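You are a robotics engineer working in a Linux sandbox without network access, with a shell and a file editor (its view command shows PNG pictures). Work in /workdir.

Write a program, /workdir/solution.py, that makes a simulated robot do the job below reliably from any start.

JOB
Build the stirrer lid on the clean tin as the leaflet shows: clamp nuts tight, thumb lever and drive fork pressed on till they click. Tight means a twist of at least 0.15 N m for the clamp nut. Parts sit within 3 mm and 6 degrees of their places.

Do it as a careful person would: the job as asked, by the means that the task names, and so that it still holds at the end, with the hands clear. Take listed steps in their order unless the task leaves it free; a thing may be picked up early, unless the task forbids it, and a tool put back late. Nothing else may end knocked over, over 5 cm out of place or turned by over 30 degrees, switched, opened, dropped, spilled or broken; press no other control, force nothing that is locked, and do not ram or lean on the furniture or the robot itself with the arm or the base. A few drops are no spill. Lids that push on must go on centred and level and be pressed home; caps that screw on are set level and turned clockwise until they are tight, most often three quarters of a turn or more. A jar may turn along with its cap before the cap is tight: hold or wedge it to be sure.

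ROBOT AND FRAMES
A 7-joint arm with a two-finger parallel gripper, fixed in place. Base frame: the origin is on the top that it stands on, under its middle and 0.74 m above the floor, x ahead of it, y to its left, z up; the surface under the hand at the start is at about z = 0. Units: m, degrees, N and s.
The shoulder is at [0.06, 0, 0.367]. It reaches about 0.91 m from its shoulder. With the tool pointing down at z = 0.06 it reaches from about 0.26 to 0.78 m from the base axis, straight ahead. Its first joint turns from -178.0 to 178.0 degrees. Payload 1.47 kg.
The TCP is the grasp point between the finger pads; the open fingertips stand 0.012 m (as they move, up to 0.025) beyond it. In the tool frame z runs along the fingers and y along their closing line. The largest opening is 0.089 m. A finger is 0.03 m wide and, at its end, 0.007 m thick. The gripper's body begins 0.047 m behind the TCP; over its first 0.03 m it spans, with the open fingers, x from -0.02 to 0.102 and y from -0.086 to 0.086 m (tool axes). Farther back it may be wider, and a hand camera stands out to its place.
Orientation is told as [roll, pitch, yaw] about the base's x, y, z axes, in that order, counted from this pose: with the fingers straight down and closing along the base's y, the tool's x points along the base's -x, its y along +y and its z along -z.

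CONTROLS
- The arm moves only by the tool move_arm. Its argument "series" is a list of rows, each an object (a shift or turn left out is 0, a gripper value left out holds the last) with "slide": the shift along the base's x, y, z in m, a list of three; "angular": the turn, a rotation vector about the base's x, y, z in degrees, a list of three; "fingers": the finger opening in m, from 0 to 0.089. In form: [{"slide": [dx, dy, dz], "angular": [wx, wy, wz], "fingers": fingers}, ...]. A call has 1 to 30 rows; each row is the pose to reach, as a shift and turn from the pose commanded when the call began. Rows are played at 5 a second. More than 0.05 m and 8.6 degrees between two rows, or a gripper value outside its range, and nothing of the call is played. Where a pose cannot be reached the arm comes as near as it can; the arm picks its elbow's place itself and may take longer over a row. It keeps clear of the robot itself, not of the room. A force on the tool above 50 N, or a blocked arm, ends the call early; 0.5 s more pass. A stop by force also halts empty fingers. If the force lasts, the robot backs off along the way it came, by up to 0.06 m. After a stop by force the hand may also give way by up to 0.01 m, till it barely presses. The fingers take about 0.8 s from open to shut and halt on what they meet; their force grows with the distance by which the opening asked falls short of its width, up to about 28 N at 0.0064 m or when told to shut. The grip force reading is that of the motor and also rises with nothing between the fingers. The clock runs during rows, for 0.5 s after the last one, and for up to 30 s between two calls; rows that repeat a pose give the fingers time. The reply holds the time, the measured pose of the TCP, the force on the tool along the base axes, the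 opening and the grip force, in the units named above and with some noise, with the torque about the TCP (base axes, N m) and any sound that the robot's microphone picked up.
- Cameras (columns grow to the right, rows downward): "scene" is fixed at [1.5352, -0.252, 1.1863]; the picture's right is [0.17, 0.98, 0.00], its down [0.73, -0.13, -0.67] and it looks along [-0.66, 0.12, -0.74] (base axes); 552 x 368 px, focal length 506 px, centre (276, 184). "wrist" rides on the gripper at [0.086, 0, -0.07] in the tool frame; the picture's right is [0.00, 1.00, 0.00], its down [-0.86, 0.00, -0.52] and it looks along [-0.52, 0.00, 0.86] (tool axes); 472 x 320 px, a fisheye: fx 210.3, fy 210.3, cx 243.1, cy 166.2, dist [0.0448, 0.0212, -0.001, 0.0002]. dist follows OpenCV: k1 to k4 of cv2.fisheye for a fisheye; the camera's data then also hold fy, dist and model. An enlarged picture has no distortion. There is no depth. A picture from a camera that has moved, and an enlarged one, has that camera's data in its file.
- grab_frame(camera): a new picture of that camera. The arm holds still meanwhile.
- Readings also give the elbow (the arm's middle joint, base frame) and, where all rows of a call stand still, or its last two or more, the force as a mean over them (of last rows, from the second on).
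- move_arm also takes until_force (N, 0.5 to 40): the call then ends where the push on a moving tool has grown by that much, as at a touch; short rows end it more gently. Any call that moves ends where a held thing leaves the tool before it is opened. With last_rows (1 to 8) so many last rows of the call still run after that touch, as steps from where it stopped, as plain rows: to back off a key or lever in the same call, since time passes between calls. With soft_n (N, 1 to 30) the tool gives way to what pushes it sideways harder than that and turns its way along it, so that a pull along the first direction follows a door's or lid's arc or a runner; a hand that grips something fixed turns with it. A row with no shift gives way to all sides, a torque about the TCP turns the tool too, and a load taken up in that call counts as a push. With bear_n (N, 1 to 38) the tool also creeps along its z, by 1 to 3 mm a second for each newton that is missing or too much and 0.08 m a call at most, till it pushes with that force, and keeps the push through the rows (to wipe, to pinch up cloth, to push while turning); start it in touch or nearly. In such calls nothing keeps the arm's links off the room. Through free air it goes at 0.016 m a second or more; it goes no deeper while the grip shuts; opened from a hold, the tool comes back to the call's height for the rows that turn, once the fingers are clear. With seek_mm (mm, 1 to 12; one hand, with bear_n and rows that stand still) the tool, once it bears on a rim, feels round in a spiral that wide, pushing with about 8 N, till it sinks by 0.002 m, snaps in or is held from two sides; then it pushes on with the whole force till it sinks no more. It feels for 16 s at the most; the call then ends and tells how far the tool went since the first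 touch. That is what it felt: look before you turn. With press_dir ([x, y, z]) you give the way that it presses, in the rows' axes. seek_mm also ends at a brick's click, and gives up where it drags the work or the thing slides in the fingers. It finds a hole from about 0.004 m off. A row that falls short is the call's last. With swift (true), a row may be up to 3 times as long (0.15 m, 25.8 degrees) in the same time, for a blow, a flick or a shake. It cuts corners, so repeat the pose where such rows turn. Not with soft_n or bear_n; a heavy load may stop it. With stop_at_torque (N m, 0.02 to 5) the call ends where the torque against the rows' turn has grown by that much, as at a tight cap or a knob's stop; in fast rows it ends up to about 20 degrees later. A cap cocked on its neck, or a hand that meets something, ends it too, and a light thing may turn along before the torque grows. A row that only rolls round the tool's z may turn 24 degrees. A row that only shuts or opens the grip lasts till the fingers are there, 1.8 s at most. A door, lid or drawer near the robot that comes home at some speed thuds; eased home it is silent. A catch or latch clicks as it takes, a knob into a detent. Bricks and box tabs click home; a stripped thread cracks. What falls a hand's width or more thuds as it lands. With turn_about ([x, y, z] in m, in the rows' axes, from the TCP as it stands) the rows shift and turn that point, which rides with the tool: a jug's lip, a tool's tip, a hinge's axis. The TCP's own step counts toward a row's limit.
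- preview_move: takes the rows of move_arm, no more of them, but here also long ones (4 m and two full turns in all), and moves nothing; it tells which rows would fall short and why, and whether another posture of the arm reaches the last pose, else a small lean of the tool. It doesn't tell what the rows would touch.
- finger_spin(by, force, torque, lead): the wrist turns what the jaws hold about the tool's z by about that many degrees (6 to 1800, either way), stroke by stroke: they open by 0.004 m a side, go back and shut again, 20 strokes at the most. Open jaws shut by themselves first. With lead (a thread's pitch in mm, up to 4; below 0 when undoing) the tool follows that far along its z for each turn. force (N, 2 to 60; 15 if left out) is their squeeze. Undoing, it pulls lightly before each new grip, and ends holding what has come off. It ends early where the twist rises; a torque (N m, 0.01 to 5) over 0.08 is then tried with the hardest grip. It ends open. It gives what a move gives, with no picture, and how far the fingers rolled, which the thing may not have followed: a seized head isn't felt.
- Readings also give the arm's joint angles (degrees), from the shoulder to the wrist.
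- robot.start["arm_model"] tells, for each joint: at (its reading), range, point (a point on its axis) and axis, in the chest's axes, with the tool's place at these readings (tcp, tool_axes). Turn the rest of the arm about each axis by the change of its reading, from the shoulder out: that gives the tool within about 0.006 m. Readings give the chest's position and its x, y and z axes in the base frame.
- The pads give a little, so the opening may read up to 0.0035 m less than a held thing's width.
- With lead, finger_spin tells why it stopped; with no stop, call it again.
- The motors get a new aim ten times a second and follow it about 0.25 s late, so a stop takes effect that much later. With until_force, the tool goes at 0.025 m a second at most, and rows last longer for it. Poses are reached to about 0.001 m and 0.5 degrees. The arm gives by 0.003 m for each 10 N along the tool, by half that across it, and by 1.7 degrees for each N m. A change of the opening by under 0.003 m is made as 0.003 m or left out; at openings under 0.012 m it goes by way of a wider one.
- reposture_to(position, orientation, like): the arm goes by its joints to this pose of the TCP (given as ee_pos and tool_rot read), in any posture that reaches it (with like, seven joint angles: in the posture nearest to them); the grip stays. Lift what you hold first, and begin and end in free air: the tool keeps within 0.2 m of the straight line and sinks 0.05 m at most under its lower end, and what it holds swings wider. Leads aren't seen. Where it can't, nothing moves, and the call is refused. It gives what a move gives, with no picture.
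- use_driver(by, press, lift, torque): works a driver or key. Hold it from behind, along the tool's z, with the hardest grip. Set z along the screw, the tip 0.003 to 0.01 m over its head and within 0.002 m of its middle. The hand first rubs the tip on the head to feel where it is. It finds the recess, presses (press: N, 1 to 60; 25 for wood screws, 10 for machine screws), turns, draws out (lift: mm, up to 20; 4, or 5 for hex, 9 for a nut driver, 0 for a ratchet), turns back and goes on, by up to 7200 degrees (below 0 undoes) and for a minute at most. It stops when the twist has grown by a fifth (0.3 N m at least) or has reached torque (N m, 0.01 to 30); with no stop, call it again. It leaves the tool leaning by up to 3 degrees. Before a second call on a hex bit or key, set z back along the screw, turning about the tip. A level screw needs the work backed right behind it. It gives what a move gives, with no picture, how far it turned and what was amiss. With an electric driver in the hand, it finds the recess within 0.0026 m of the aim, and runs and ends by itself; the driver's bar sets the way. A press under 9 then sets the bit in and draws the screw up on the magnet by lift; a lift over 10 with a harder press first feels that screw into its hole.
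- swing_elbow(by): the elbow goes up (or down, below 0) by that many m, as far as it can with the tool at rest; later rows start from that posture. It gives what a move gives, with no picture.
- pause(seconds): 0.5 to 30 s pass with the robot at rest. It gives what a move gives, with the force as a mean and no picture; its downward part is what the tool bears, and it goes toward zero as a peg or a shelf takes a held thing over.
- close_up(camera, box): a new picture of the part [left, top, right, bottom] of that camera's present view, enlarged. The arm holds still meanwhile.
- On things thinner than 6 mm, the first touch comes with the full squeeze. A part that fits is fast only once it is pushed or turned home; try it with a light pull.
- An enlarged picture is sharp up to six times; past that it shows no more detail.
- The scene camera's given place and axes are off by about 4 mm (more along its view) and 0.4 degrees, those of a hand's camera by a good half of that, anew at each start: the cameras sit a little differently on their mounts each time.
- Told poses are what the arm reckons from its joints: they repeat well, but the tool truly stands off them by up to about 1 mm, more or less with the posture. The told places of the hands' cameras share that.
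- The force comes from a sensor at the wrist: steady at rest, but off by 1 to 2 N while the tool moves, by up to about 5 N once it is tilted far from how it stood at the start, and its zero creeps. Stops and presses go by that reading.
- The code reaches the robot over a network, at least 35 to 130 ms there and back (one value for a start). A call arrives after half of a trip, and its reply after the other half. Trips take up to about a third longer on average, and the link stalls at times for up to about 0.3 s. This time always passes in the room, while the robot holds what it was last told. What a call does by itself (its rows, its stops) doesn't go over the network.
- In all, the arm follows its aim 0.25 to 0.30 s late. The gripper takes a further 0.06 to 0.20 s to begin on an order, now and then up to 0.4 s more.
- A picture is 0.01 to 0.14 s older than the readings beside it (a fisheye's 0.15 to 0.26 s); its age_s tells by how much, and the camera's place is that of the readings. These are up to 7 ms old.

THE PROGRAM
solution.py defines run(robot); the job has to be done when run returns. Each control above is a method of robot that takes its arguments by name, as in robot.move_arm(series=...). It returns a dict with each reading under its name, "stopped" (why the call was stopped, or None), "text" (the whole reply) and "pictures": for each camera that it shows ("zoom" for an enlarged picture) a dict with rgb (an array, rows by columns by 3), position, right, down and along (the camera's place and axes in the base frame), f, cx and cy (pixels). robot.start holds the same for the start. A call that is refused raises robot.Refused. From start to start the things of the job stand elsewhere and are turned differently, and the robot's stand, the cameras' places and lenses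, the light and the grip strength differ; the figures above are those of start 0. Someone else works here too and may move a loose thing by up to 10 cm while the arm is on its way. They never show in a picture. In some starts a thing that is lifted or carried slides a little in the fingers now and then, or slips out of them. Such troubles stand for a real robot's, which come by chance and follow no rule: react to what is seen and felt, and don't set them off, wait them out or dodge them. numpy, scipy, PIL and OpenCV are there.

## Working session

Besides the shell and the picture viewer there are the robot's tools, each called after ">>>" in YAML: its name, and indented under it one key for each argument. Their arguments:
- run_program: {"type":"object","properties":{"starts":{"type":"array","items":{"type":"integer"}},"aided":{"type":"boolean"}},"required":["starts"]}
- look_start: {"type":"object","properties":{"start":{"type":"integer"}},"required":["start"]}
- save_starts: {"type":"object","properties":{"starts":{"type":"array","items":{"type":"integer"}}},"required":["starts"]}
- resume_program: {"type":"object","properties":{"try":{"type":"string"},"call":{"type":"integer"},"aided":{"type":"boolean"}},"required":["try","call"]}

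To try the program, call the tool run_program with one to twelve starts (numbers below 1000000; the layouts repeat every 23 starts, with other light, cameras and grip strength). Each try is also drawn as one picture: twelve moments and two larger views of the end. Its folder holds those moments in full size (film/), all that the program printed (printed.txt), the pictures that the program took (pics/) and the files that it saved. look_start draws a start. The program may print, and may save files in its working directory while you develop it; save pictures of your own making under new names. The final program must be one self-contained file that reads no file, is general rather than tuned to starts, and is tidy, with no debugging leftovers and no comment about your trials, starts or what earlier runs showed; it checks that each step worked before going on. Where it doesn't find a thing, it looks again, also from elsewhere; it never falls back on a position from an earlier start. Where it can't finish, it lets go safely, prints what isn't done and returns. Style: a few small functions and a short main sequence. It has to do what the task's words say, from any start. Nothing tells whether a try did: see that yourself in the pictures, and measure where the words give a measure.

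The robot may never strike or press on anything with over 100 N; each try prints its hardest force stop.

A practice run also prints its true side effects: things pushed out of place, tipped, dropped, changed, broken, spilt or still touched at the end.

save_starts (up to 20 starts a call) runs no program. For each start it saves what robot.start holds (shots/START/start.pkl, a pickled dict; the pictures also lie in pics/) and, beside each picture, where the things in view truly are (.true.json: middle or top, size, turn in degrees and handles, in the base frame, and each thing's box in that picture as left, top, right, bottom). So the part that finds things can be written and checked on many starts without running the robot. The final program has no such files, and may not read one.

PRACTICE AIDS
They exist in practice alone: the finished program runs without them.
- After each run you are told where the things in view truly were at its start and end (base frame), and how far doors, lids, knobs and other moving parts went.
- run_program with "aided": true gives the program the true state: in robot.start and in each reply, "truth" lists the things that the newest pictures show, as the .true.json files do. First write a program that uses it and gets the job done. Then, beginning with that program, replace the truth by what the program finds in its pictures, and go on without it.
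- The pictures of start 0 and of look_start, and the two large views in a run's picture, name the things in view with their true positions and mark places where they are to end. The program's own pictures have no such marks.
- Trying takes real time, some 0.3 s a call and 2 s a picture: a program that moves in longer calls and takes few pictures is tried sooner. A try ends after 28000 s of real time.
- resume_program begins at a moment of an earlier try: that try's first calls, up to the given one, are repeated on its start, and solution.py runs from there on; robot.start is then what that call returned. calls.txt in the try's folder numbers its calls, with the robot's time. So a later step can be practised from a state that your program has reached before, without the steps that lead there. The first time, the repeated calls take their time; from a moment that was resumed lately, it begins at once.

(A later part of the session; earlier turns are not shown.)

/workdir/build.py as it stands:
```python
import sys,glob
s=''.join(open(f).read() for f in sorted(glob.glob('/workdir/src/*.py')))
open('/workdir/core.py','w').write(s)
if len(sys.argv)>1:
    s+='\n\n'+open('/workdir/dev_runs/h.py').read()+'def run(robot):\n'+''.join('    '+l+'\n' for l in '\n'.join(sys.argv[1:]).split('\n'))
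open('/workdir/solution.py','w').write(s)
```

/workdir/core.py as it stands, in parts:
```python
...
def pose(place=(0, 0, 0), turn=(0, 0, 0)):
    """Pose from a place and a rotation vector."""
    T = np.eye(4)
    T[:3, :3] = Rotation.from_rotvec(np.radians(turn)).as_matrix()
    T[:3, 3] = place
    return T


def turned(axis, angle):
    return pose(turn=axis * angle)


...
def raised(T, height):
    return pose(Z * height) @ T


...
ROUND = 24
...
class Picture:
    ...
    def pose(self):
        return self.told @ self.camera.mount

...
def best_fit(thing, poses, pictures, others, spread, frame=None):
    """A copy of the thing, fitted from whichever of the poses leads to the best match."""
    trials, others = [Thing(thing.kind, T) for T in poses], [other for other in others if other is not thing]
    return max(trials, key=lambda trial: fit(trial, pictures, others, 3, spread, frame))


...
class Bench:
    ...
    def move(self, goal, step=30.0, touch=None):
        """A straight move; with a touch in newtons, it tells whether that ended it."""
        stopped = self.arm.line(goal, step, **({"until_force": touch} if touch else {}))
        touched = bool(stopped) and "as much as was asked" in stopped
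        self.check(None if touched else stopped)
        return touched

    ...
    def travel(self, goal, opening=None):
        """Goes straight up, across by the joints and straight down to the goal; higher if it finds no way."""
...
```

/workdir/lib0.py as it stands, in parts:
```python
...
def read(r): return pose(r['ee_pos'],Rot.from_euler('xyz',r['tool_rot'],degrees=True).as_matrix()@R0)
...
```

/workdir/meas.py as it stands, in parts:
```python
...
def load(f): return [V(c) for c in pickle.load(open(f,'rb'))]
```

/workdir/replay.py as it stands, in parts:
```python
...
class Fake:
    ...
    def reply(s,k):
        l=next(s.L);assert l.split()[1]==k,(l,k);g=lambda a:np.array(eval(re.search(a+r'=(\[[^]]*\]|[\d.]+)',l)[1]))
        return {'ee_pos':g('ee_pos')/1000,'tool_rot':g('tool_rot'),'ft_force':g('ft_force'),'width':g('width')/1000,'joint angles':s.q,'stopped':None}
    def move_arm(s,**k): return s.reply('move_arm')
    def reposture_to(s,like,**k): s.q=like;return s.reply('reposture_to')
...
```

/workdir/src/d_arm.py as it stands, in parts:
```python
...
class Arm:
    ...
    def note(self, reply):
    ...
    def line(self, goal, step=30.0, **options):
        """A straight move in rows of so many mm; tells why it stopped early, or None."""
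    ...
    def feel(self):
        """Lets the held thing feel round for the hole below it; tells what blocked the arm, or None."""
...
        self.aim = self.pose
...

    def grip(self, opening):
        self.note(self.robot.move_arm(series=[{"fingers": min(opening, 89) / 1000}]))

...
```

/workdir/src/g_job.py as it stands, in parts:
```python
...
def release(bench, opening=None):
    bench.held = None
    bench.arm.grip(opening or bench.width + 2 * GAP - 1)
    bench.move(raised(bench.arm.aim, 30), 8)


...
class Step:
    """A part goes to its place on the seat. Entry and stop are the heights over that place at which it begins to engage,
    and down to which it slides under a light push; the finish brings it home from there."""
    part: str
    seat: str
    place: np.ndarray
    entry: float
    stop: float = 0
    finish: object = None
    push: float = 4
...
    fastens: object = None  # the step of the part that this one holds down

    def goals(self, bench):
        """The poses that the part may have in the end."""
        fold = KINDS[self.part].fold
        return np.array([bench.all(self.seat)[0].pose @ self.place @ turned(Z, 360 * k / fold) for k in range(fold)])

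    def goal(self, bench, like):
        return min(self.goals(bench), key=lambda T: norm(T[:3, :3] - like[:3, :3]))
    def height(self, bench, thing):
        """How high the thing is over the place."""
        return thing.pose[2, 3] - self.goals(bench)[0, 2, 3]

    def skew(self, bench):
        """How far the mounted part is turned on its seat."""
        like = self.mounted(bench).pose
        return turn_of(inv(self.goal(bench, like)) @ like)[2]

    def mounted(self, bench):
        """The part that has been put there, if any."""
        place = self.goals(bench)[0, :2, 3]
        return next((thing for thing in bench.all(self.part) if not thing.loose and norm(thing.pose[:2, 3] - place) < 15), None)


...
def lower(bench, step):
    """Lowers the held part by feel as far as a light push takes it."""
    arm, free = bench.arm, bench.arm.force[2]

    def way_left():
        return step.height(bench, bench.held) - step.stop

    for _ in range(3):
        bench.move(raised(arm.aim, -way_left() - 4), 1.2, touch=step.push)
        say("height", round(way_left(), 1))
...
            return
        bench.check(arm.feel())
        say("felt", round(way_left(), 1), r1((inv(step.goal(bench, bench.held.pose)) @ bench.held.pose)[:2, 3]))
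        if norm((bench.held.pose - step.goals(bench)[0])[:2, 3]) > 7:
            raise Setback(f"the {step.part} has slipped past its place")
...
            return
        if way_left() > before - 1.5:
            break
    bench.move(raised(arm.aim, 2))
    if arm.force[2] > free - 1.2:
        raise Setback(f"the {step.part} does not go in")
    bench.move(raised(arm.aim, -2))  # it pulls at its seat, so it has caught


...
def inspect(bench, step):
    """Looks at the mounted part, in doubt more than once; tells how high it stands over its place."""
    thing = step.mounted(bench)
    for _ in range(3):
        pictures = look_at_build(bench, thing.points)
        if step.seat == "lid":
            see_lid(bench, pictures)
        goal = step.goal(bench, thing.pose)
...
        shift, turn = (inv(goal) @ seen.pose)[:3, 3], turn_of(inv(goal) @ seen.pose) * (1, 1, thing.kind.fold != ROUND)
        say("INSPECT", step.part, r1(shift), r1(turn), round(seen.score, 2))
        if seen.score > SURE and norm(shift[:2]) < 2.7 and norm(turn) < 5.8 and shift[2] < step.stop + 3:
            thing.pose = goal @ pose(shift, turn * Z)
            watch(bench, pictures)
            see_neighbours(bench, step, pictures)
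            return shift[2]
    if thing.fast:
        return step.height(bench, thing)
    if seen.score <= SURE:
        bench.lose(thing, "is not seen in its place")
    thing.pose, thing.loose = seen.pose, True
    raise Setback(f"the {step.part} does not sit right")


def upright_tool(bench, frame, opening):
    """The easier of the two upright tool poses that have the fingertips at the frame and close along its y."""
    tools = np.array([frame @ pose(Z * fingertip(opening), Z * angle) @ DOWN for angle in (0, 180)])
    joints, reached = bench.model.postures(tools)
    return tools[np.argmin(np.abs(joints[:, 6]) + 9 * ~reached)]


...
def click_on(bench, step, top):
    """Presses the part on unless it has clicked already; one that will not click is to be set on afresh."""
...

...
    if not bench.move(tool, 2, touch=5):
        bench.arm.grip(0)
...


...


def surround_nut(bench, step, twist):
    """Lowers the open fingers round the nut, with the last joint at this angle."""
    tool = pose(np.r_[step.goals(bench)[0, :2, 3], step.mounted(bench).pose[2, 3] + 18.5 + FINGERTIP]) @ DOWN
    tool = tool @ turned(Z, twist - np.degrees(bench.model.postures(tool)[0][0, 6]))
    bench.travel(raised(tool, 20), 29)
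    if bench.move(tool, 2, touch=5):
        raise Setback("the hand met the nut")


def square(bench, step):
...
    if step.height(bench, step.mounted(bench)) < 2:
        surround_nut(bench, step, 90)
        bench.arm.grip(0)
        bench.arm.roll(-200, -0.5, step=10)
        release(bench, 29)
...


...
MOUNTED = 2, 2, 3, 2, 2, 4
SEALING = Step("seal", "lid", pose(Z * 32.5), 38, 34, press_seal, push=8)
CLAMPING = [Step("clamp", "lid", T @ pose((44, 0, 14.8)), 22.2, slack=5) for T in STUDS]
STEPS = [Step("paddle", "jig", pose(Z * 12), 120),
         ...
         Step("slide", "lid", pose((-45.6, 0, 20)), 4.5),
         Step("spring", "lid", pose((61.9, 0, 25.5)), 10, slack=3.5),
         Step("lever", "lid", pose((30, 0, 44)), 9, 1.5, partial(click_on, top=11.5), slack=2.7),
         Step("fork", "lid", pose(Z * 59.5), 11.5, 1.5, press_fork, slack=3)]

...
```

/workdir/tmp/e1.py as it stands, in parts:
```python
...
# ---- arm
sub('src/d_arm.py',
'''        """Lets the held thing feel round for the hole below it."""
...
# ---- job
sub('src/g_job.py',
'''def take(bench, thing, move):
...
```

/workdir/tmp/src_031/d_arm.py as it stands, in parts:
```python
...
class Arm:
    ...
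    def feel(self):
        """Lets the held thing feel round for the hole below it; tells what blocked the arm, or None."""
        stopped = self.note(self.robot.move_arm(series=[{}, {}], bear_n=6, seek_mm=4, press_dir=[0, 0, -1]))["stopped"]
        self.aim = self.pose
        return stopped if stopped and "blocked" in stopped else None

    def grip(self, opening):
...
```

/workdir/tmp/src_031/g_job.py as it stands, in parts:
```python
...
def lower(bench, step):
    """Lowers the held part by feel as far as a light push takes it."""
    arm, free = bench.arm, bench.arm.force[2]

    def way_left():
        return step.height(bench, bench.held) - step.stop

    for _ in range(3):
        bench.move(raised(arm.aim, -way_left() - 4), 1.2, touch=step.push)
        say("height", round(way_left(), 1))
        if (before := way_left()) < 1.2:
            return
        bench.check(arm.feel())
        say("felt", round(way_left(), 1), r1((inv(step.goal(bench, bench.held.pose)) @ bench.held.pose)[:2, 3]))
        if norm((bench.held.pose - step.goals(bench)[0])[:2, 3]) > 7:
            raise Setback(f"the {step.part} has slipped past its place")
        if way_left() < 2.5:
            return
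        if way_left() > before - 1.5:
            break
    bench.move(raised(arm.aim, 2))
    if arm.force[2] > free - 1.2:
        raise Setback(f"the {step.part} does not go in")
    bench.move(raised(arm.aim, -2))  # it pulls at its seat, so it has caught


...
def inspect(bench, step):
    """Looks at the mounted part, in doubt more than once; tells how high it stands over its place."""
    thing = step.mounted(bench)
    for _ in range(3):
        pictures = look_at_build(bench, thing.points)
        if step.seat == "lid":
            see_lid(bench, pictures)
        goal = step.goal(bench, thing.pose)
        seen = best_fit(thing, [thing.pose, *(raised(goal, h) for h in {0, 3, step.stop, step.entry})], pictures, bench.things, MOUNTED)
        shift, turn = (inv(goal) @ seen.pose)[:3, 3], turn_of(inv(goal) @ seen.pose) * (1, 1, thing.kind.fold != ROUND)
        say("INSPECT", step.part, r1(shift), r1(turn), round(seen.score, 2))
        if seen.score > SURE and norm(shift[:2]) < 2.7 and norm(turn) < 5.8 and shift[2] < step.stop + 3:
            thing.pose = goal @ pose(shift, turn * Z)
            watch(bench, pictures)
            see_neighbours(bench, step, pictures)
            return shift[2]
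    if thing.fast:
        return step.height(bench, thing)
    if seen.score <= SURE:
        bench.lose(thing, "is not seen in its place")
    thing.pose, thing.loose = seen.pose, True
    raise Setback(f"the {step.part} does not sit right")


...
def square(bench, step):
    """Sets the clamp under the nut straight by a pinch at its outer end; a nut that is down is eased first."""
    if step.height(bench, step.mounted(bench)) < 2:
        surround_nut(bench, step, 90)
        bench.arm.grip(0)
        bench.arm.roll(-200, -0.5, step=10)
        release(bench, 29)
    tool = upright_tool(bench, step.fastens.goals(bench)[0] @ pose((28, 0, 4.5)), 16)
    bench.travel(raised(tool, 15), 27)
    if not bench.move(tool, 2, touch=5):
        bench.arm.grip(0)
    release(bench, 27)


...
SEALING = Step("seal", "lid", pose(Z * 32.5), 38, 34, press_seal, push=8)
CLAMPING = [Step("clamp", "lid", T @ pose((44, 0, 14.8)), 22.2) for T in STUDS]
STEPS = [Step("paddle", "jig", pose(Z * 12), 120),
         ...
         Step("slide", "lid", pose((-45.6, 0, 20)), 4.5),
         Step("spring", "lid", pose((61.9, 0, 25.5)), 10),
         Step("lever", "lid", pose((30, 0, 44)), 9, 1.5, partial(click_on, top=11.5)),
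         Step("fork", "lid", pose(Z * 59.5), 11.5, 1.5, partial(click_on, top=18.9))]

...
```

```bash
cd /workdir && rm -rf tmp/src_031 && cp -r src tmp/src_031 && cat ed.py && python3 - <<'EOF'
import re
def sub(path, old, new):
    s = open(path).read()
    assert s.count(old) == 1, (path, old, s.count(old))
    open(path, 'w').write(s.replace(old, new))
sub('src/d_arm.py', '''        stopped = self.note(self.robot.move_arm(series=[{}, {}], bear_n=6, seek_mm=4, press_dir=[0, 0, -1]))["stopped"]
        self.aim = self.pose
        return stopped if stopped and "blocked" in stopped else None
''', '''        reply = self.note(self.robot.move_arm(series=[{}, {}], bear_n=6, seek_mm=4, press_dir=[0, 0, -1]))
        if not reply["stopped"]:  # the time ran out, which leaves the commanded pose aside of the tool
            with suppress(self.robot.Refused):
                self.note(self.robot.reposture_to(position=reply["ee_pos"], orientation=reply["tool_rot"], like=reply["joint angles"]))
        self.aim = self.pose
        return reply["stopped"] if "blocked" in str(reply["stopped"]) else None
''')
sub('src/g_job.py', '''    push: float = 4
''', '''    push: float = 4
    slack: float = 1.2  # this far short of the stop it is surely engaged
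''')
sub('src/g_job.py', '''        if (before := way_left()) < 1.2:
''', '''        if (before := way_left()) < step.slack:
''')
sub('src/g_job.py', '''        if way_left() < 2.5:
''', '''        if way_left() < max(step.slack, 2.5):
''')
sub('src/g_job.py', '''        seen = best_fit(thing, [thing.pose, *(raised(goal, h) for h in {0, 3, step.stop, step.entry})], pictures, bench.things, MOUNTED)
''', '''        starts = [thing.pose, *(raised(goal, height) for height in {0, 3, step.stop, step.entry})]
        starts += [thing.pose @ turned(Z, yaw) for yaw in (-35, -20, -9, 9, 20, 35) if thing.kind.fold != ROUND]
        seen = best_fit(thing, starts, pictures, bench.things, MOUNTED)
''')
sub('src/g_job.py', '''def surround_nut(''', '''def straighten(bench, frame, width):
    """Pinches the part at the frame, where it is so wide, so that it turns into line."""
    tool = upright_tool(bench, frame, width)
    bench.travel(raised(tool, 15), width + 11)
    if not bench.move(tool, 2, touch=5):
        bench.arm.grip(0)
    release(bench, width + 11)


def press_fork(bench, step):
    """The fork turns freely on the shaft till it has clicked, so it is set straight first."""
    if abs(step.skew(bench)) > 2 and not bench.arm.clicks:
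        straighten(bench, raised(step.goals(bench)[0], step.height(bench, step.mounted(bench)) + 13), 12)
    click_on(bench, step, 18.9)


def surround_nut(''')
sub('src/g_job.py', '''    """Sets the clamp under the nut straight by a pinch at its outer end; a nut that is down is eased first."""''',
    '''    """Sets the clamp under the nut straight by its outer end; a nut that is down is eased first."""''')
sub('src/g_job.py', '''    tool = upright_tool(bench, step.fastens.goals(bench)[0] @ pose((28, 0, 4.5)), 16)
    bench.travel(raised(tool, 15), 27)
    if not bench.move(tool, 2, touch=5):
        bench.arm.grip(0)
    release(bench, 27)
''', '''    straighten(bench, step.fastens.goals(bench)[0] @ pose((28, 0, 4.5)), 16)
''')
sub('src/g_job.py', '''T @ pose((44, 0, 14.8)), 22.2) for''', '''T @ pose((44, 0, 14.8)), 22.2, slack=5) for''')
sub('src/g_job.py', '''25.5)), 10),''', '''25.5)), 10, slack=3.5),''')
sub('src/g_job.py', '''partial(click_on, top=11.5)),''', '''partial(click_on, top=11.5), slack=2.7),''')
sub('src/g_job.py', '''partial(click_on, top=18.9))]''', '''press_fork, slack=3)]''')
EOF
grep -n "fork" runs/031_start26/detail.txt | tail -20 | cut -c1-220; python3 - <<'EOF'
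import pickle
print(pickle.load(open('/workdir/runs/031_start26/st14.pkl','rb'))['n'])
EOF
sed -n 1108,1116p runs/031_start26/calls.txt
```

```text
def sub(f,*pairs):
    p='/workdir/'+f;s=open(p).read()
    for a,b in zip(pairs[::2],pairs[1::2]):
        assert a in s,(f,a)
        s=s.replace(a,b)
    open(p,'w').write(s)
def between(f,a,b,new):
    p='/workdir/'+f;s=open(p).read();i=s.index(a);j=s.index(b,i+1) if b else len(s)
    open(p,'w').write(s[:i]+new+s[j:])
13:[32]   search fork [(0.42, [558.5, -250.1, 7.7], [-0.0, 1.0, -0.2])]
85:[69]   fit fork n5 s0.54 d[-0.3, 0.5, -0.5] r[0.0, 0.0, 0.3] at[558.2, -249.6, 7.2]
780:[1072] STEP 14 fork
781:[1072]   plan fork [558.2, -249.6, 7.2] c6.7 w48 t-16/84 to[530.6, -107.0, 184.5] at[-1.4, 0.0, 23.2]
783:[1079]   fit fork n1 s0.67 d[-0.5, 0.2, -0.4] r[0.0, 0.0, 0.1] at[557.7, -249.4, 6.8]
784:[1082]   fit fork n2 s0.72 d[-0.3, 0.3, -0.3] r[0.0, 0.0, -0.0] at[557.3, -249.0, 6.5]
787:[1089]   fit fork n1 s0.73 d[0.2, 0.7, -0.0] r[-0.0, -0.0, 0.0] at[556.6, -249.5, 6.7] hand
789:[1099]   fit fork n1 s0.59 d[0.3, -1.1, -0.0] r[-0.0, -0.0, 0.1] at[546.8, -124.3, 235.8] hand
791:[1104]   fit fork n1 s0.61 d[0.3, 0.1, -0.0] r[-0.0, -0.0, -0.0] at[530.7, -107.7, 235.6] hand
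794:[1109]   fit fork n1 s0.60 d[-0.0, 0.1, -0.0] r[-0.0, -0.1, 0.0] at[530.5, -107.2, 220.4] hand
802:[1124] INSPECT fork [1.4, -0.3, -0.7] [-1.8, -0.8, -0.9] 0.3
828:[1145] INSPECT fork [0.1, -0.8, -1.1] [-2.3, 0.1, 2.5] 0.35
831:[1145] DONE 14 fork 2200s [0.1, -0.8, -1.1, -0.0, -0.0, 2.5]
1072
1108 1581.6 s close_up
1109 1581.7 s close_up
1110 1583.8 s move_arm
1111 1586.1 s move_arm
1112 1604.3 s move_arm
1113 1606.2 s move_arm
1114 1608.0 s move_arm
1115 1609.5 s move_arm
1116 1611.3 s reposture_to
```

```bash
cd /workdir && python3 build.py "
b = restore(robot, '/workdir/runs/031_start26/st14.pkl'); PX[0].n = 1115
t = b.all('fork')[0]; t.loose = False; t.pose = STEPS[14].goals(b)[0]
steps(b, 14, 15)
say('NOW TURNED BY HAND')
print(open('detail.txt').read())
"
```

```text
(no output)
```

>>> resume_program:
  try: "031_start26"
  call: 1115

```text
start 26: the program ran to its end; ended at 1720 s after 88 calls; force stops 0; side effects: none; picture: runs/035_start26/film.png
truly, at the start (base frame, m): stirrer paddle middle [0.269, -0.118, 0.092], turned 48.0 degrees; stirrer lid middle [0.738, -0.097, 0.027], turned -55.0 degrees; shaft seal middle [0.433, 0.024, 0.007], turned -178.0 degrees; rim clamp middle [0.339, 0.177, 0.007], turned 19.0 degrees; rim clamp middle [0.57, 0.089, 0.007], turned 19.0 degrees; rim clamp middle [0.39, -0.141, 0.007], turned -88.0 degrees; rim clamp middle [0.469, 0.231, 0.007], turned 130.0 degrees; pouring slide middle [0.665, -0.223, 0.012], turned -37.0 degrees; lever spring middle [0.348, 0.002, 0.009], turned 141.0 degrees; clamp nut middle [0.558, 0.141, 0.011], turned -29.0 degrees; clamp nut middle [0.627, 0.025, 0.011], turned -115.0 degrees; clamp nut middle [0.268, 0.082, 0.011], turned -145.0 degrees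; clamp nut middle [0.349, 0.36, 0.011], turned -46.0 degrees; thumb lever middle [0.625, -0.378, 0.006], turned -45.0 degrees; drive fork middle [0.558, -0.249, 0.008], turned 61.0 degrees; clamp rest middle [0.424, 0.184, 0.006], turned 135.0 degrees
truly, at the end (base frame, m): stirrer paddle middle [0.531, -0.107, 0.104], turned -44.0 degrees; stirrer lid middle [0.512, -0.088, 0.152], turned 136.0 degrees; shaft seal middle [0.532, -0.107, 0.165], turned 50.0 degrees; rim clamp middle [0.522, -0.156, 0.14], turned -101.0 degrees; rim clamp middle [0.581, -0.097, 0.14], turned 12.0 degrees; rim clamp middle [0.539, -0.057, 0.14], turned 80.0 degrees; rim clamp middle [0.482, -0.116, 0.14], turned -169.0 degrees; pouring slide middle [0.564, -0.14, 0.157], turned -44.0 degrees; clamp nut middle [0.487, -0.115, 0.166], turned 134.0 degrees; clamp nut middle [0.538, -0.063, 0.166], turned 82.0 degrees; clamp nut middle [0.523, -0.15, 0.166], turned 161.0 degrees; clamp nut middle [0.574, -0.099, 0.166], turned 142.0 degrees; thumb lever middle [0.487, -0.064, 0.176], turned 135.0 degrees; drive fork middle [0.531, -0.107, 0.198], turned 136.0 degrees
pped in row 15: the force o 
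[1167] height -0.7
[1168]   grip 25.0 -> 25.2 0.0N f[0.4, 0.6, 0.6]
[1170]   line  left[-1.0, 0.3, -0.1] f[0.3, 0.6, 0.8] w25.2  
[1176]   lid [1.3, 0.3, -0.2, -0.0, -0.0, -0.0] 0.58
[1176] INSPECT fork [0.3, -0.3, 0.4] [-0.0, -0.1, 0.3] 0.56
[1176] WATCH sea(0.8 z0.3 s7) cla(0.9 z0.1 y-0 s8) cla(0.6 z-0.0 y-2 s8) cla(0.5 z-0.2 y1 s7) cla(0.5 z0.3 y0 s7) nut(0.6 z0.3 s6) nut(0.6 z-0.0 s7) nut(0.6 z-0.4 s7) nut(0.4 z-0.6 s7) sli(1.0 z-0.3 y-0 s7) spr(0.6 z-1.2 s5) lev(0.4 z0.2 y0 s7) for(0.4 z0.4 y0 s6)
[1176]   fit seal n2 s0.71 d[0.4, -0.7, -0.2] r[1.6, -0.6, 0.0] at[530.2, -107.2, 164.6]
[1177]   grip 0.0 -> 0.0 20.3N f[0.4, 0.6, 0.4]
[1181]   line 4 left[0.6, 0.1, 4.0] f[0.1, 0.7, 0.8] w0.0 stopped in row 13: the force o 
[1182]   line  left[0.1, -0.0, 1.9] f[-0.4, 0.8, 4.4] w0.0  
[1182] push [0.5, 0.1, 0.9] [-1.0, 0.4, 4.2]
[1183]   line  left[0.5, -0.1, 3.9] f[-0.3, 0.8, 7.2] w0.0  
[1183] push [0.7, -0.0, 0.9] [-0.9, 0.4, 7.1]
[1184]   line  left[0.9, -0.3, 5.8] f[-0.4, 0.8, 10.2] w0.0  
[1184] push [0.8, -0.1, 0.8] [-1.0, 0.4, 10.1]
[1185]   line  left[1.3, -0.5, 7.7] f[-2.2, 1.2, 13.9] w0.0  
[1185] push [0.9, -0.2, 0.7] [-2.8, 0.8, 13.8]
[1186]   line  left[1.8, -0.6, 9.7] f[-2.6, 1.4, 17.0] w0.0  
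[1186] push [0.9, -0.2, 0.7] [-3.2, 1.0, 16.9]
[1187]   line  left[2.6, -1.0, 11.6] f[-3.9, 1.7, 20.5] w0.0  
[1187] push [1.2, -0.4, 0.6] [-4.5, 1.3, 20.3]
[1188]   line  left[3.2, -1.1, 13.5] f[-4.1, 1.7, 23.4] w0.0  
[1188] push [1.1, -0.3, 0.5] [-4.7, 1.3, 23.3]
[1189]   line  left[3.9, -1.3, 15.4] f[-3.3, 1.6, 24.6] w0.0  
[1189] push [1.0, -0.3, 0.4] [-3.8, 1.2, 24.5]
[1190]   line  left[4.7, -1.6, 17.3] f[-4.8, 1.8, 28.0] w0.0  
[1190] push [1.2, -0.4, 0.3] [-5.4, 1.4, 27.9]
[1191] SOUND {'heard': 'snap'}
[1191]   line  left[4.9, -1.8, 18.6] f[-4.0, 0.3, 29.2] w0.0  
[1191] push [0.6, -0.3, -0.4] [-4.6, -0.1, 29.0]
[1192]   line  left[-0.5, 0.3, 0.4] f[0.4, 0.7, 0.7] w0.0  
[1199]   lid [-0.6, -0.2, 0.0, -0.0, 0.0, -0.2] 0.57
[1199] INSPECT fork [-0.6, -0.5, -0.6] [0.3, 0.4, 0.7] 0.55
[1199] WATCH sea(1.3 z0.2 s7) cla(0.9 z-0.3 y0 s7) cla(1.1 z0.6 y-1 s6) cla(0.9 z-0.0 y3 s6) cla(0.2 z0.0 y-1 s8) nut(0.1 z-0.2 s7) nut(0.2 z-0.1 s7) nut(0.3 z-0.2 s6) nut(0.5 z0.5 s6) sli(0.3 z1.6 y0 s5) spr(1.1 z0.5 s6) lev(0.7 z1.6 y-1 s8) for(0.7 z-0.6 y1 s5)
[1199]   fit seal n2 s0.75 d[0.5, 0.1, -0.1] r[-0.6, 0.3, 0.0] at[531.3, -107.4, 164.6]
[1199] DONE 14 fork 1723s [-0.6, -0.5, -0.6, -0.0, 0.0, 0.7]
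[1202] NOW TURNED BY HAND
```

```bash
cd /workdir && head -30 runs/035_start26/detail.txt | cut -c1-220; head -3 runs/035_start26/printed.txt
```

```text
[1115] STEP 14 fork
[1124]   lid [-0.4, 0.1, 0.1, -0.0, 0.0, 1.1] 0.56
[1124] INSPECT fork [1.0, -0.4, 0.2] [-0.1, -0.8, 11.3] 0.45
[1130]   lid [-0.0, 0.2, 0.1, -0.0, 0.0, 0.2] 0.55
[1130] INSPECT fork [0.8, -0.3, 0.0] [0.2, -0.4, 12.3] 0.56
[1136]   lid [-0.2, 0.1, 0.1, -0.0, 0.0, 0.0] 0.56
[1136] INSPECT fork [0.8, -0.3, -0.0] [-0.2, -0.4, 11.9] 0.51
[1136] SETBACK the fork does not sit right
[1136]   plan fork [530.4, -107.0, 199.3] c0.1 w18 t0/0 to[530.7, -107.7, 184.8] at[0.0, 0.0, 12.4]
[1137]   grip 26.0 -> 26.4 0.0N f[0.5, 0.4, 0.4]
[1143]   fit fork n1 s0.50 d[0.4, 0.1, 0.0] r[0.0, 0.0, 0.0] at[530.8, -106.9, 199.4]
[1146]   fit fork n2 s0.58 d[0.1, -0.0, -0.0] r[-0.0, -0.0, 0.4] at[530.9, -106.9, 199.3]
[1148]   line 5 left[-0.4, -0.2, 0.4] f[0.4, 0.7, 0.5] w26.4  
[1149]   grip 0.0 -> 17.1 28.0N f[0.5, 0.8, 0.5]
[1151]   fit fork n1 s0.58 d[-1.0, 0.1, -0.0] r[-0.1, 0.0, 0.0] at[531.3, -107.7, 199.8] hand
[1153]   line  left[0.5, -0.3, 0.5] f[0.3, 0.6, 0.4] w17.1  
[1159]   fit lid n1 s0.42 d[-0.3, -0.3, -0.0] r[0.0, -0.0, 0.1] at[511.8, -89.8, 151.6]
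[1159]   fit fork n1 s0.58 d[-0.5, 0.4, 0.0] r[-0.2, 0.4, -0.1] at[513.6, -126.1, 235.8] hand
[1162]   fit lid n2 s0.50 d[0.1, 0.1, -0.1] r[0.0, 0.0, 0.1] at[511.8, -89.8, 151.5]
[1162]   fit fork n1 s0.58 d[0.1, 0.0, 0.0] r[-0.2, 0.1, -0.0] at[530.3, -107.9, 235.6] hand
[1165]   fit lid n3 s0.49 d[0.1, 0.1, -0.1] r[0.0, 0.0, 0.1] at[511.9, -89.7, 151.4]
[1165]   fit fork n1 s0.57 d[-0.4, -0.1, 0.0] r[-0.0, 0.2, -0.1] at[531.1, -108.2, 220.8] hand
[1167]   line 4 left[0.5, -0.3, 3.5] f[0.4, 0.5, 1.3] w17.1 stopped in row 15: the force o 
[1167] height -0.7
[1168]   grip 25.0 -> 25.2 0.0N f[0.4, 0.6, 0.6]
[1170]   line  left[-1.0, 0.3, -0.1] f[0.3, 0.6, 0.8] w25.2  
[1176]   lid [1.3, 0.3, -0.2, -0.0, -0.0, -0.0] 0.58
[1176] INSPECT fork [0.3, -0.3, 0.4] [-0.0, -0.1, 0.3] 0.56
[1176] WATCH sea(0.8 z0.3 s7) cla(0.9 z0.1 y-0 s8) cla(0.6 z-0.0 y-2 s8) cla(0.5 z-0.2 y1 s7) cla(0.5 z0.3 y0 s7) nut(0.6 z0.3 s6) nut(0.6 z-0.0 s7) nut(0.6 z-0.4 s7) nut(0.4 z-0.6 s7) sli(1.0 z-0.3 y-0 s7) spr(0.6 z-1.2
[1176]   fit seal n2 s0.71 d[0.4, -0.7, -0.2] r[1.6, -0.6, 0.0] at[530.2, -107.2, 164.6]
Trying again: the fork does not sit right.
done 1202 1727
[1115] STEP 14 fork
```

```bash
cd /workdir && python3 build.py "
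b = restore(robot, '/workdir/runs/031_start26/st14.pkl'); PX[0].n = 1115
t = b.all('fork')[0]; t.loose = False; t.pose = STEPS[14].goals(b)[0] @ pose(Z * 0.3, Z * 5)
press_fork(b, STEPS[14]); inspect(b, STEPS[14]); withdraw(b)
"
```

```text
(no output)
```

>>> resume_program:
  try: "031_start26"
  call: 1115

```text
start 26: the program ran to its end; ended at 1671 s after 37 calls; force stops 0; side effects: none; picture: runs/036_start26/film.png
truly, at the start (base frame, m): stirrer paddle middle [0.269, -0.118, 0.092], turned 48.0 degrees; stirrer lid middle [0.738, -0.097, 0.027], turned -55.0 degrees; shaft seal middle [0.433, 0.024, 0.007], turned -178.0 degrees; rim clamp middle [0.339, 0.177, 0.007], turned 19.0 degrees; rim clamp middle [0.57, 0.089, 0.007], turned 19.0 degrees; rim clamp middle [0.39, -0.141, 0.007], turned -88.0 degrees; rim clamp middle [0.469, 0.231, 0.007], turned 130.0 degrees; pouring slide middle [0.665, -0.223, 0.012], turned -37.0 degrees; lever spring middle [0.348, 0.002, 0.009], turned 141.0 degrees; clamp nut middle [0.558, 0.141, 0.011], turned -29.0 degrees; clamp nut middle [0.627, 0.025, 0.011], turned -115.0 degrees; clamp nut middle [0.268, 0.082, 0.011], turned -145.0 degrees; clamp nut middle [0.349, 0.36, 0.011], turned -46.0 degrees; thumb lever middle [0.625, -0.378, 0.006], turned -45.0 degrees; drive fork middle [0.558, -0.249, 0.008], turned 61.0 degrees; clamp rest middle [0.424, 0.184, 0.006], turned 135.0 degrees
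truly, at the end (base frame, m): stirrer paddle middle [0.532, -0.107, 0.104], turned -44.0 degrees; stirrer lid middle [0.512, -0.089, 0.152], turned 136.0 degrees; shaft seal middle [0.532, -0.107, 0.165], turned 51.0 degrees; rim clamp middle [0.523, -0.157, 0.14], turned -101.0 degrees; rim clamp middle [0.581, -0.097, 0.14], turned 12.0 degrees; rim clamp middle [0.539, -0.057, 0.14], turned 80.0 degrees; rim clamp middle [0.482, -0.117, 0.14], turned -169.0 degrees; pouring slide middle [0.564, -0.14, 0.157], turned -44.0 degrees; clamp nut middle [0.488, -0.115, 0.166], turned 134.0 degrees; clamp nut middle [0.538, -0.064, 0.166], turned 82.0 degrees; clamp nut middle [0.524, -0.151, 0.166], turned 161.0 degrees; clamp nut middle [0.575, -0.099, 0.166], turned 142.0 degrees; thumb lever middle [0.488, -0.065, 0.176], turned 136.0 degrees; drive fork middle [0.532, -0.107, 0.198], turned 134.0 degrees
```

```bash
cd /workdir && cat runs/036_start26/detail.txt | cut -c1-200 | grep -v push
```

```text
[1116]   grip 23.0 -> 23.1 0.1N f[0.3, 0.6, 0.3]
[1117]   line  left[-0.9, -0.3, 0.6] f[0.4, 0.6, 0.4] w23.1  
[1122]   line 5 left[-0.0, 0.1, 0.1] f[0.3, 0.5, 0.3] w23.1  
[1123]   grip 0.0 -> 14.1 27.5N f[0.5, 0.4, 0.4]
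[1124]   grip 23.0 -> 23.1 0.1N f[0.5, 0.5, 0.4]
[1125]   line  left[0.5, -0.4, -0.3] f[0.4, 0.4, 0.5] w23.1  
[1127]   grip 0.0 -> 0.0 22.4N f[0.4, 0.3, 0.4]
[1130]   line 4 left[0.7, 0.1, 3.9] f[0.1, 0.5, 1.0] w0.0 stopped in row 14: the force o 
[1131]   line  left[0.5, 0.0, 1.9] f[-0.0, 0.6, 4.1] w0.0  
[1132]   line  left[0.9, -0.0, 3.8] f[-0.8, 0.8, 7.4] w0.0  
[1133]   line  left[1.7, -0.0, 5.7] f[-1.8, 1.1, 10.7] w0.0  
[1134]   line  left[2.4, -0.1, 7.7] f[-2.4, 1.3, 13.8] w0.0  
[1135]   line  left[3.0, -0.2, 9.6] f[-2.5, 1.3, 16.7] w0.0  
[1136]   line  left[3.6, -0.2, 11.5] f[-2.8, 1.4, 19.7] w0.0  
[1137]   line  left[4.5, -0.3, 13.5] f[-4.3, 2.0, 23.2] w0.0  
[1138]   line  left[5.3, -0.6, 15.4] f[-4.0, 2.9, 25.9] w0.0  
[1139]   line  left[6.0, -0.8, 17.4] f[-3.3, 1.6, 27.1] w0.0  
[1140] SOUND {'heard': 'snap'}
[1140]   line  left[6.2, -0.9, 18.6] f[-5.1, 2.0, 30.8] w0.0  
[1148]   lid [-0.4, 0.1, -0.0, 0.0, -0.0, 1.0] 0.54
[1148] INSPECT fork [-0.1, -0.6, -0.7] [0.2, 0.3, -1.0] 0.57
[1148] WATCH sea(1.2 z-0.1 s8) cla(1.1 z-0.8 y1 s7) cla(1.0 z0.1 y-0 s7) cla(1.6 z-0.5 y6 s6) cla(0.5 z-0.1 y-0 s8) nut(0.6 z-0.3 s7) nut(0.6 z-0.2 s7) nut(0.4 z-0.4 s6) nut(0.4 z0.2 s6) sli(0.4 z1.1 
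[1148]   fit seal n2 s0.75 d[0.8, -0.2, -0.3] r[1.1, -0.7, 0.0] at[531.8, -107.1, 164.4]
```

```bash
cd /workdir && sed -i 's/step.mounted(bench)) + 13), 12)/step.mounted(bench)) + 13), 14)/' src/g_job.py && grep -n "+ 13)" src/g_job.py && python3 build.py "steps(begin(robot),0,15)" && df -h /workdir | tail -1 && du -sh runs
```

```text
361:        straighten(bench, raised(step.goals(bench)[0], step.height(bench, step.mounted(bench)) + 13), 14)
/dev/vda        252G  8.1G   74G  10% /
6.5G	runs
```

>>> run_program:
  starts: [46,47,50,51,52,56]

```text
start 46: the program ran to its end; ended at 1700 s after 1262 calls; force stops 0; side effects: none; picture: runs/037_start46/film.png
truly, at the start (base frame, m): stirrer paddle middle [0.302, -0.105, 0.092], turned 107.0 degrees; stirrer lid middle [0.793, -0.236, 0.027], turned -69.0 degrees; shaft seal middle [0.619, -0.265, 0.007], turned 160.0 degrees; rim clamp middle [0.489, 0.22, 0.007], turned -33.0 degrees; rim clamp middle [0.447, -0.197, 0.007], turned -43.0 degrees; rim clamp middle [0.362, 0.185, 0.007], turned -123.0 degrees; rim clamp middle [0.248, 0.096, 0.007], turned 96.0 degrees; pouring slide middle [0.558, 0.087, 0.012], turned 157.0 degrees; lever spring middle [0.457, 0.092, 0.009], turned 18.0 degrees; clamp nut middle [0.662, -0.025, 0.011], turned -159.0 degrees; clamp nut middle [0.306, 0.122, 0.011], turned -26.0 degrees; clamp nut middle [0.335, 0.079, 0.011], turned 85.0 degrees; clamp nut middle [0.306, 0.295, 0.011], turned 63.0 degrees; thumb lever middle [0.667, -0.333, 0.006], turned -140.0 degrees; drive fork middle [0.708, -0.438, 0.008], turned -127.0 degrees; clamp rest middle [0.424, 0.184, 0.006], turned 135.0 degrees
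truly, at the end (base frame, m): stirrer paddle middle [0.53, -0.108, 0.104], turned 132.0 degrees; stirrer lid middle [0.511, -0.088, 0.152], turned 133.0 degrees; shaft seal middle [0.53, -0.108, 0.166], turned 158.0 degrees; rim clamp middle [0.519, -0.156, 0.14], turned -105.0 degrees; rim clamp middle [0.579, -0.1, 0.14], turned 8.0 degrees; rim clamp middle [0.48, -0.115, 0.14], turned -172.0 degrees; rim clamp middle [0.539, -0.058, 0.14], turned 79.0 degrees; pouring slide middle [0.56, -0.141, 0.157], turned 133.0 degrees; lever spring middle [0.487, -0.062, 0.16], turned -5.0 degrees; clamp nut middle [0.573, -0.101, 0.166], turned -145.0 degrees; clamp nut middle [0.52, -0.15, 0.166], turned 20.0 degrees; clamp nut middle [0.486, -0.113, 0.166], turned -178.0 degrees; clamp nut middle [0.539, -0.064, 0.166], turned -23.0 degrees; thumb lever middle [0.488, -0.063, 0.176], turned 133.0 degrees; drive fork middle [0.53, -0.108, 0.198], turned -47.0 degrees
survey 69 259
Trying again: the lid lies otherwise than it seemed.
Trying again: the nut is not where it was.
Trying again: the spring lies otherwise than it seemed.
done 1262 2117

start 47: the program ran to its end; ended at 1813 s after 1294 calls; force stops 1, the hardest at 50 N; side effects: none; picture: runs/037_start47/film.png
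truly, at the start (base frame, m): stirrer paddle middle [0.242, 0.106, 0.092], turned 38.0 degrees; stirrer lid middle [0.7, 0.004, 0.027], turned 128.0 degrees; shaft seal middle [0.521, -0.186, 0.007], turned -35.0 degrees; rim clamp middle [0.553, 0.232, 0.007], turned 169.0 degrees; rim clamp middle [0.259, 0.373, 0.007], turned -69.0 degrees; rim clamp middle [0.255, 0.23, 0.007], turned 116.0 degrees; rim clamp middle [0.4, 0.126, 0.007], turned -130.0 degrees; pouring slide middle [0.407, -0.089, 0.012], turned -30.0 degrees; clamp nut middle [0.323, 0.153, 0.011], turned 103.0 degrees; clamp nut middle [0.337, 0.016, 0.011], turned -19.0 degrees; clamp nut middle [0.291, 0.408, 0.011], turned 152.0 degrees; clamp nut middle [0.483, 0.157, 0.011], turned 142.0 degrees; thumb lever middle [0.713, -0.244, 0.006], turned 65.0 degrees; drive fork middle [0.744, -0.323, 0.008], turned 19.0 degrees; leaflet middle [0.46, -0.379, 0.133], turned 135.0 degrees
truly, at the end (base frame, m): stirrer paddle middle [0.496, -0.001, 0.104], turned -45.0 degrees; stirrer lid middle [0.477, 0.018, 0.152], turned 134.0 degrees; shaft seal middle [0.497, -0.001, 0.166], turned -48.0 degrees; rim clamp middle [0.446, -0.009, 0.14], turned -170.0 degrees; rim clamp middle [0.505, 0.049, 0.14], turned 81.0 degrees; rim clamp middle [0.545, 0.007, 0.14], turned 10.0 degrees; rim clamp middle [0.486, -0.05, 0.14], turned -101.0 degrees; pouring slide middle [0.528, -0.035, 0.157], turned 135.0 degrees; clamp nut middle [0.504, 0.042, 0.166], turned 178.0 degrees; clamp nut middle [0.539, 0.006, 0.166], turned 64.0 degrees; clamp nut middle [0.452, -0.008, 0.166], turned 150.0 degrees; clamp nut middle [0.488, -0.044, 0.166], turned 152.0 degrees; thumb lever middle [0.453, 0.043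, 0.176], turned 134.0 degrees; drive fork middle [0.496, -0.001, 0.198], turned -46.0 degrees
survey 69 256
Trying again: the clamp has turned under its nut.
done 1294 2272

start 50: the program ran to its end; ended at 1686 s after 1218 calls; force stops 0; side effects: none; picture: runs/037_start50/film.png
truly, at the start (base frame, m): stirrer paddle middle [0.344, -0.185, 0.092], turned -139.0 degrees; stirrer lid middle [0.713, -0.223, 0.027], turned 54.0 degrees; shaft seal middle [0.61, -0.389, 0.007], turned -153.0 degrees; rim clamp middle [0.367, 0.272, 0.007], turned 53.0 degrees; rim clamp middle [0.566, 0.107, 0.007], turned 6.0 degrees; rim clamp middle [0.297, 0.095, 0.007], turned 30.0 degrees; rim clamp middle [0.439, 0.078, 0.007], turned 10.0 degrees; pouring slide middle [0.608, 0.033, 0.012], turned 50.0 degrees; clamp nut middle [0.4, -0.049, 0.011], turned 163.0 degrees; clamp nut middle [0.548, 0.193, 0.011], turned -152.0 degrees; clamp nut middle [0.347, 0.003, 0.011], turned -64.0 degrees; clamp nut middle [0.424, 0.003, 0.011], turned 166.0 degrees; thumb lever middle [0.534, -0.284, 0.006], turned -70.0 degrees; drive fork middle [0.795, -0.348, 0.008], turned 93.0 degrees
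truly, at the end (base frame, m): stirrer paddle middle [0.567, -0.143, 0.104], turned -47.0 degrees; stirrer lid middle [0.548, -0.124, 0.152], turned 135.0 degrees; shaft seal middle [0.568, -0.143, 0.166], turned -139.0 degrees; rim clamp middle [0.558, -0.192, 0.14], turned -100.0 degrees; rim clamp middle [0.617, -0.134, 0.14], turned 10.0 degrees; rim clamp middle [0.575, -0.093, 0.14], turned 80.0 degrees; rim clamp middle [0.516, -0.152, 0.14], turned -170.0 degrees; pouring slide middle [0.599, -0.175, 0.157], turned -46.0 degrees; clamp nut middle [0.574, -0.099, 0.166], turned 3.0 degrees; clamp nut middle [0.559, -0.186, 0.166], turned 69.0 degrees; clamp nut middle [0.523, -0.15, 0.166], turned 163.0 degrees; clamp nut middle [0.61, -0.135, 0.166], turned -170.0 degrees; thumb lever middle [0.524, -0.099, 0.176], turned 135.0 degrees; drive fork middle [0.567, -0.143, 0.198], turned 134.0 degrees
survey 69 253
Trying again: the seal is not where it was.
done 1218 2096

start 51: the program ran to its end; ended at 1799 s after 1276 calls; force stops 0; side effects: none; picture: runs/037_start51/film.png
truly, at the start (base frame, m): stirrer paddle middle [0.266, 0.063, 0.092], turned -125.0 degrees; stirrer lid middle [0.807, -0.27, 0.027], turned 51.0 degrees; shaft seal middle [0.725, -0.1, 0.007], turned -115.0 degrees; rim clamp middle [0.385, -0.086, 0.007], turned 30.0 degrees; rim clamp middle [0.427, 0.021, 0.007], turned 113.0 degrees; rim clamp middle [0.619, 0.069, 0.007], turned -171.0 degrees; rim clamp middle [0.321, 0.191, 0.007], turned 49.0 degrees; pouring slide middle [0.774, -0.068, 0.012], turned 74.0 degrees; lever spring middle [0.435, -0.197, 0.009], turned 145.0 degrees; clamp nut middle [0.275, -0.064, 0.011], turned -166.0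 degrees; clamp nut middle [0.324, -0.017, 0.011], turned -125.0 degrees; clamp nut middle [0.392, 0.092, 0.011], turned 127.0 degrees; clamp nut middle [0.585, 0.128, 0.011], turned 144.0 degrees; thumb lever middle [0.404, -0.142, 0.006], turned -146.0 degrees; drive fork middle [0.644, -0.202, 0.008], turned -140.0 degrees; clamp rest middle [0.46, 0.219, 0.006], turned 135.0 degrees
truly, at the end (base frame, m): stirrer paddle middle [0.566, -0.07, 0.104], turned 131.0 degrees; stirrer lid middle [0.546, -0.052, 0.152], turned 135.0 degrees; shaft seal middle [0.566, -0.07, 0.165], turned -137.0 degrees; rim clamp middle [0.573, -0.021, 0.14], turned 81.0 degrees; rim clamp middle [0.615, -0.061, 0.14], turned 10.0 degrees; rim clamp middle [0.516, -0.08, 0.14], turned -170.0 degrees; rim clamp middle [0.557, -0.12, 0.14], turned -99.0 degrees; pouring slide middle [0.597, -0.103, 0.157], turned 135.0 degrees; lever spring middle [0.522, -0.027, 0.16], turned 139.0 degrees; clamp nut middle [0.522, -0.078, 0.166], turned 166.0 degrees; clamp nut middle [0.609, -0.062, 0.166], turned 78.0 degrees; clamp nut middle [0.573, -0.027, 0.166], turned 0.0 degrees; clamp nut middle [0.558, -0.114, 0.166], turned 73.0 degrees; thumb lever middle [0.522, -0.027, 0.176], turned 135.0 degrees; drive fork middle [0.566, -0.07, 0.198], turned 135.0 degrees
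survey 69 260
Trying again: the nut slipped out of the hand.
Trying again: the spring does not sit right.
done 1276 2288

start 52: the program ran to its end; ended at 1611 s after 1180 calls; force stops 0; side effects: none; picture: runs/037_start52/film.png
truly, at the start (base frame, m): stirrer paddle middle [0.32, 0.116, 0.092], turned -124.0 degrees; stirrer lid middle [0.801, -0.139, 0.027], turned 118.0 degrees; shaft seal middle [0.612, -0.055, 0.007], turned -126.0 degrees; rim clamp middle [0.308, -0.075, 0.007], turned -60.0 degrees; rim clamp middle [0.641, 0.122, 0.007], turned -69.0 degrees; rim clamp middle [0.21, 0.147, 0.007], turned -158.0 degrees; rim clamp middle [0.251, 0.298, 0.007], turned -134.0 degrees; pouring slide middle [0.498, 0.278, 0.012], turned -93.0 degrees; lever spring middle [0.247, 0.207, 0.009], turned 108.0 degrees; clamp nut middle [0.539, 0.222, 0.011], turned 79.0 degrees; clamp nut middle [0.568, 0.176, 0.011], turned 89.0 degrees; clamp nut middle [0.462, 0.347, 0.011], turned 146.0 degrees; clamp nut middle [0.351, 0.426, 0.011], turned 35.0 degrees; thumb lever middle [0.71, -0.326, 0.006], turned -87.0 degrees; drive fork middle [0.555, -0.184, 0.008], turned -90.0 degrees; clamp rest middle [0.389, 0.29, 0.006], turned 135.0 degrees
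truly, at the end (base frame, m): stirrer paddle middle [0.496, -0.001, 0.104], turned 133.0 degrees; stirrer lid middle [0.477, 0.018, 0.152], turned 136.0 degrees; shaft seal middle [0.497, -0.002, 0.166], turned -80.0 degrees; rim clamp middle [0.503, 0.048, 0.14], turned 79.0 degrees; rim clamp middle [0.545, 0.009, 0.14], turned 12.0 degrees; rim clamp middle [0.488, -0.051, 0.14], turned -100.0 degrees; rim clamp middle [0.447, -0.011, 0.14], turned -168.0 degrees; pouring slide middle [0.529, -0.033, 0.157], turned -44.0 degrees; lever spring middle [0.452, 0.042, 0.16], turned 60.0 degrees; clamp nut middle [0.539, 0.007, 0.166], turned 109.0 degrees; clamp nut middle [0.503, 0.043, 0.166], turned 135.0 degrees; clamp nut middle [0.453, -0.009, 0.166], turned 151.0 degrees; clamp nut middle [0.489, -0.044, 0.166], turned 59.0 degrees; thumb lever middle [0.452, 0.042, 0.176], turned 136.0 degrees; drive fork middle [0.496, -0.001, 0.198], turned -43.0 degrees
survey 69 249
done 1180 2166

start 56: the program ran to its end; ended at 1724 s after 1253 calls; force stops 1, the hardest at 50 N; side effects: none; picture: runs/037_start56/film.png
truly, at the start (base frame, m): stirrer paddle middle [0.768, -0.366, 0.092], turned 19.0 degrees; stirrer lid middle [0.219, -0.23, 0.027], turned -39.0 degrees; shaft seal middle [0.331, 0.035, 0.007], turned 168.0 degrees; rim clamp middle [0.411, -0.488, 0.007], turned 64.0 degrees; rim clamp middle [0.398, -0.362, 0.007], turned 133.0 degrees; rim clamp middle [0.47, -0.519, 0.007], turned 0.0 degrees; rim clamp middle [0.484, -0.357, 0.007], turned -129.0 degrees; pouring slide middle [0.647, -0.245, 0.012], turned -11.0 degrees; lever spring middle [0.629, -0.543, 0.009], turned 22.0 degrees; clamp nut middle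 [0.316, -0.363, 0.011], turned 44.0 degrees; clamp nut middle [0.516, -0.388, 0.011], turned -157.0 degrees; clamp nut middle [0.577, -0.176, 0.011], turned 92.0 degrees; clamp nut middle [0.576, -0.448, 0.011], turned 71.0 degrees; thumb lever middle [0.322, -0.045, 0.006], turned -126.0 degrees; drive fork middle [0.352, -0.087, 0.008], turned -117.0 degrees
truly, at the end (base frame, m): stirrer paddle middle [0.424, -0.212, 0.104], turned -45.0 degrees; stirrer lid middle [0.442, -0.231, 0.152], turned -45.0 degrees; shaft seal middle [0.425, -0.213, 0.166], turned 131.0 degrees; rim clamp middle [0.374, -0.221, 0.14], turned -172.0 degrees; rim clamp middle [0.433, -0.162, 0.14], turned 78.0 degrees; rim clamp middle [0.474, -0.204, 0.14], turned 10.0 degrees; rim clamp middle [0.415, -0.261, 0.14], turned -100.0 degrees; pouring slide middle [0.391, -0.179, 0.157], turned -45.0 degrees; lever spring middle [0.467, -0.256, 0.16], turned 7.0 degrees; clamp nut middle [0.467, -0.205, 0.166], turned 175.0 degrees; clamp nut middle [0.416, -0.255, 0.166], turned 157.0 degrees; clamp nut middle [0.431, -0.169, 0.166], turned -118.0 degrees; clamp nut middle [0.38, -0.22, 0.166], turned -116.0 degrees; thumb lever middle [0.466, -0.256, 0.176], turned -47.0 degrees; drive fork middle [0.424, -0.212, 0.198], turned -46.0 degrees
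survey 69 254
Trying again: the nut is not where it was.
Trying again: the spring lies otherwise than it seemed.
Trying again: the lever does not go in.
done 1253 2119
```

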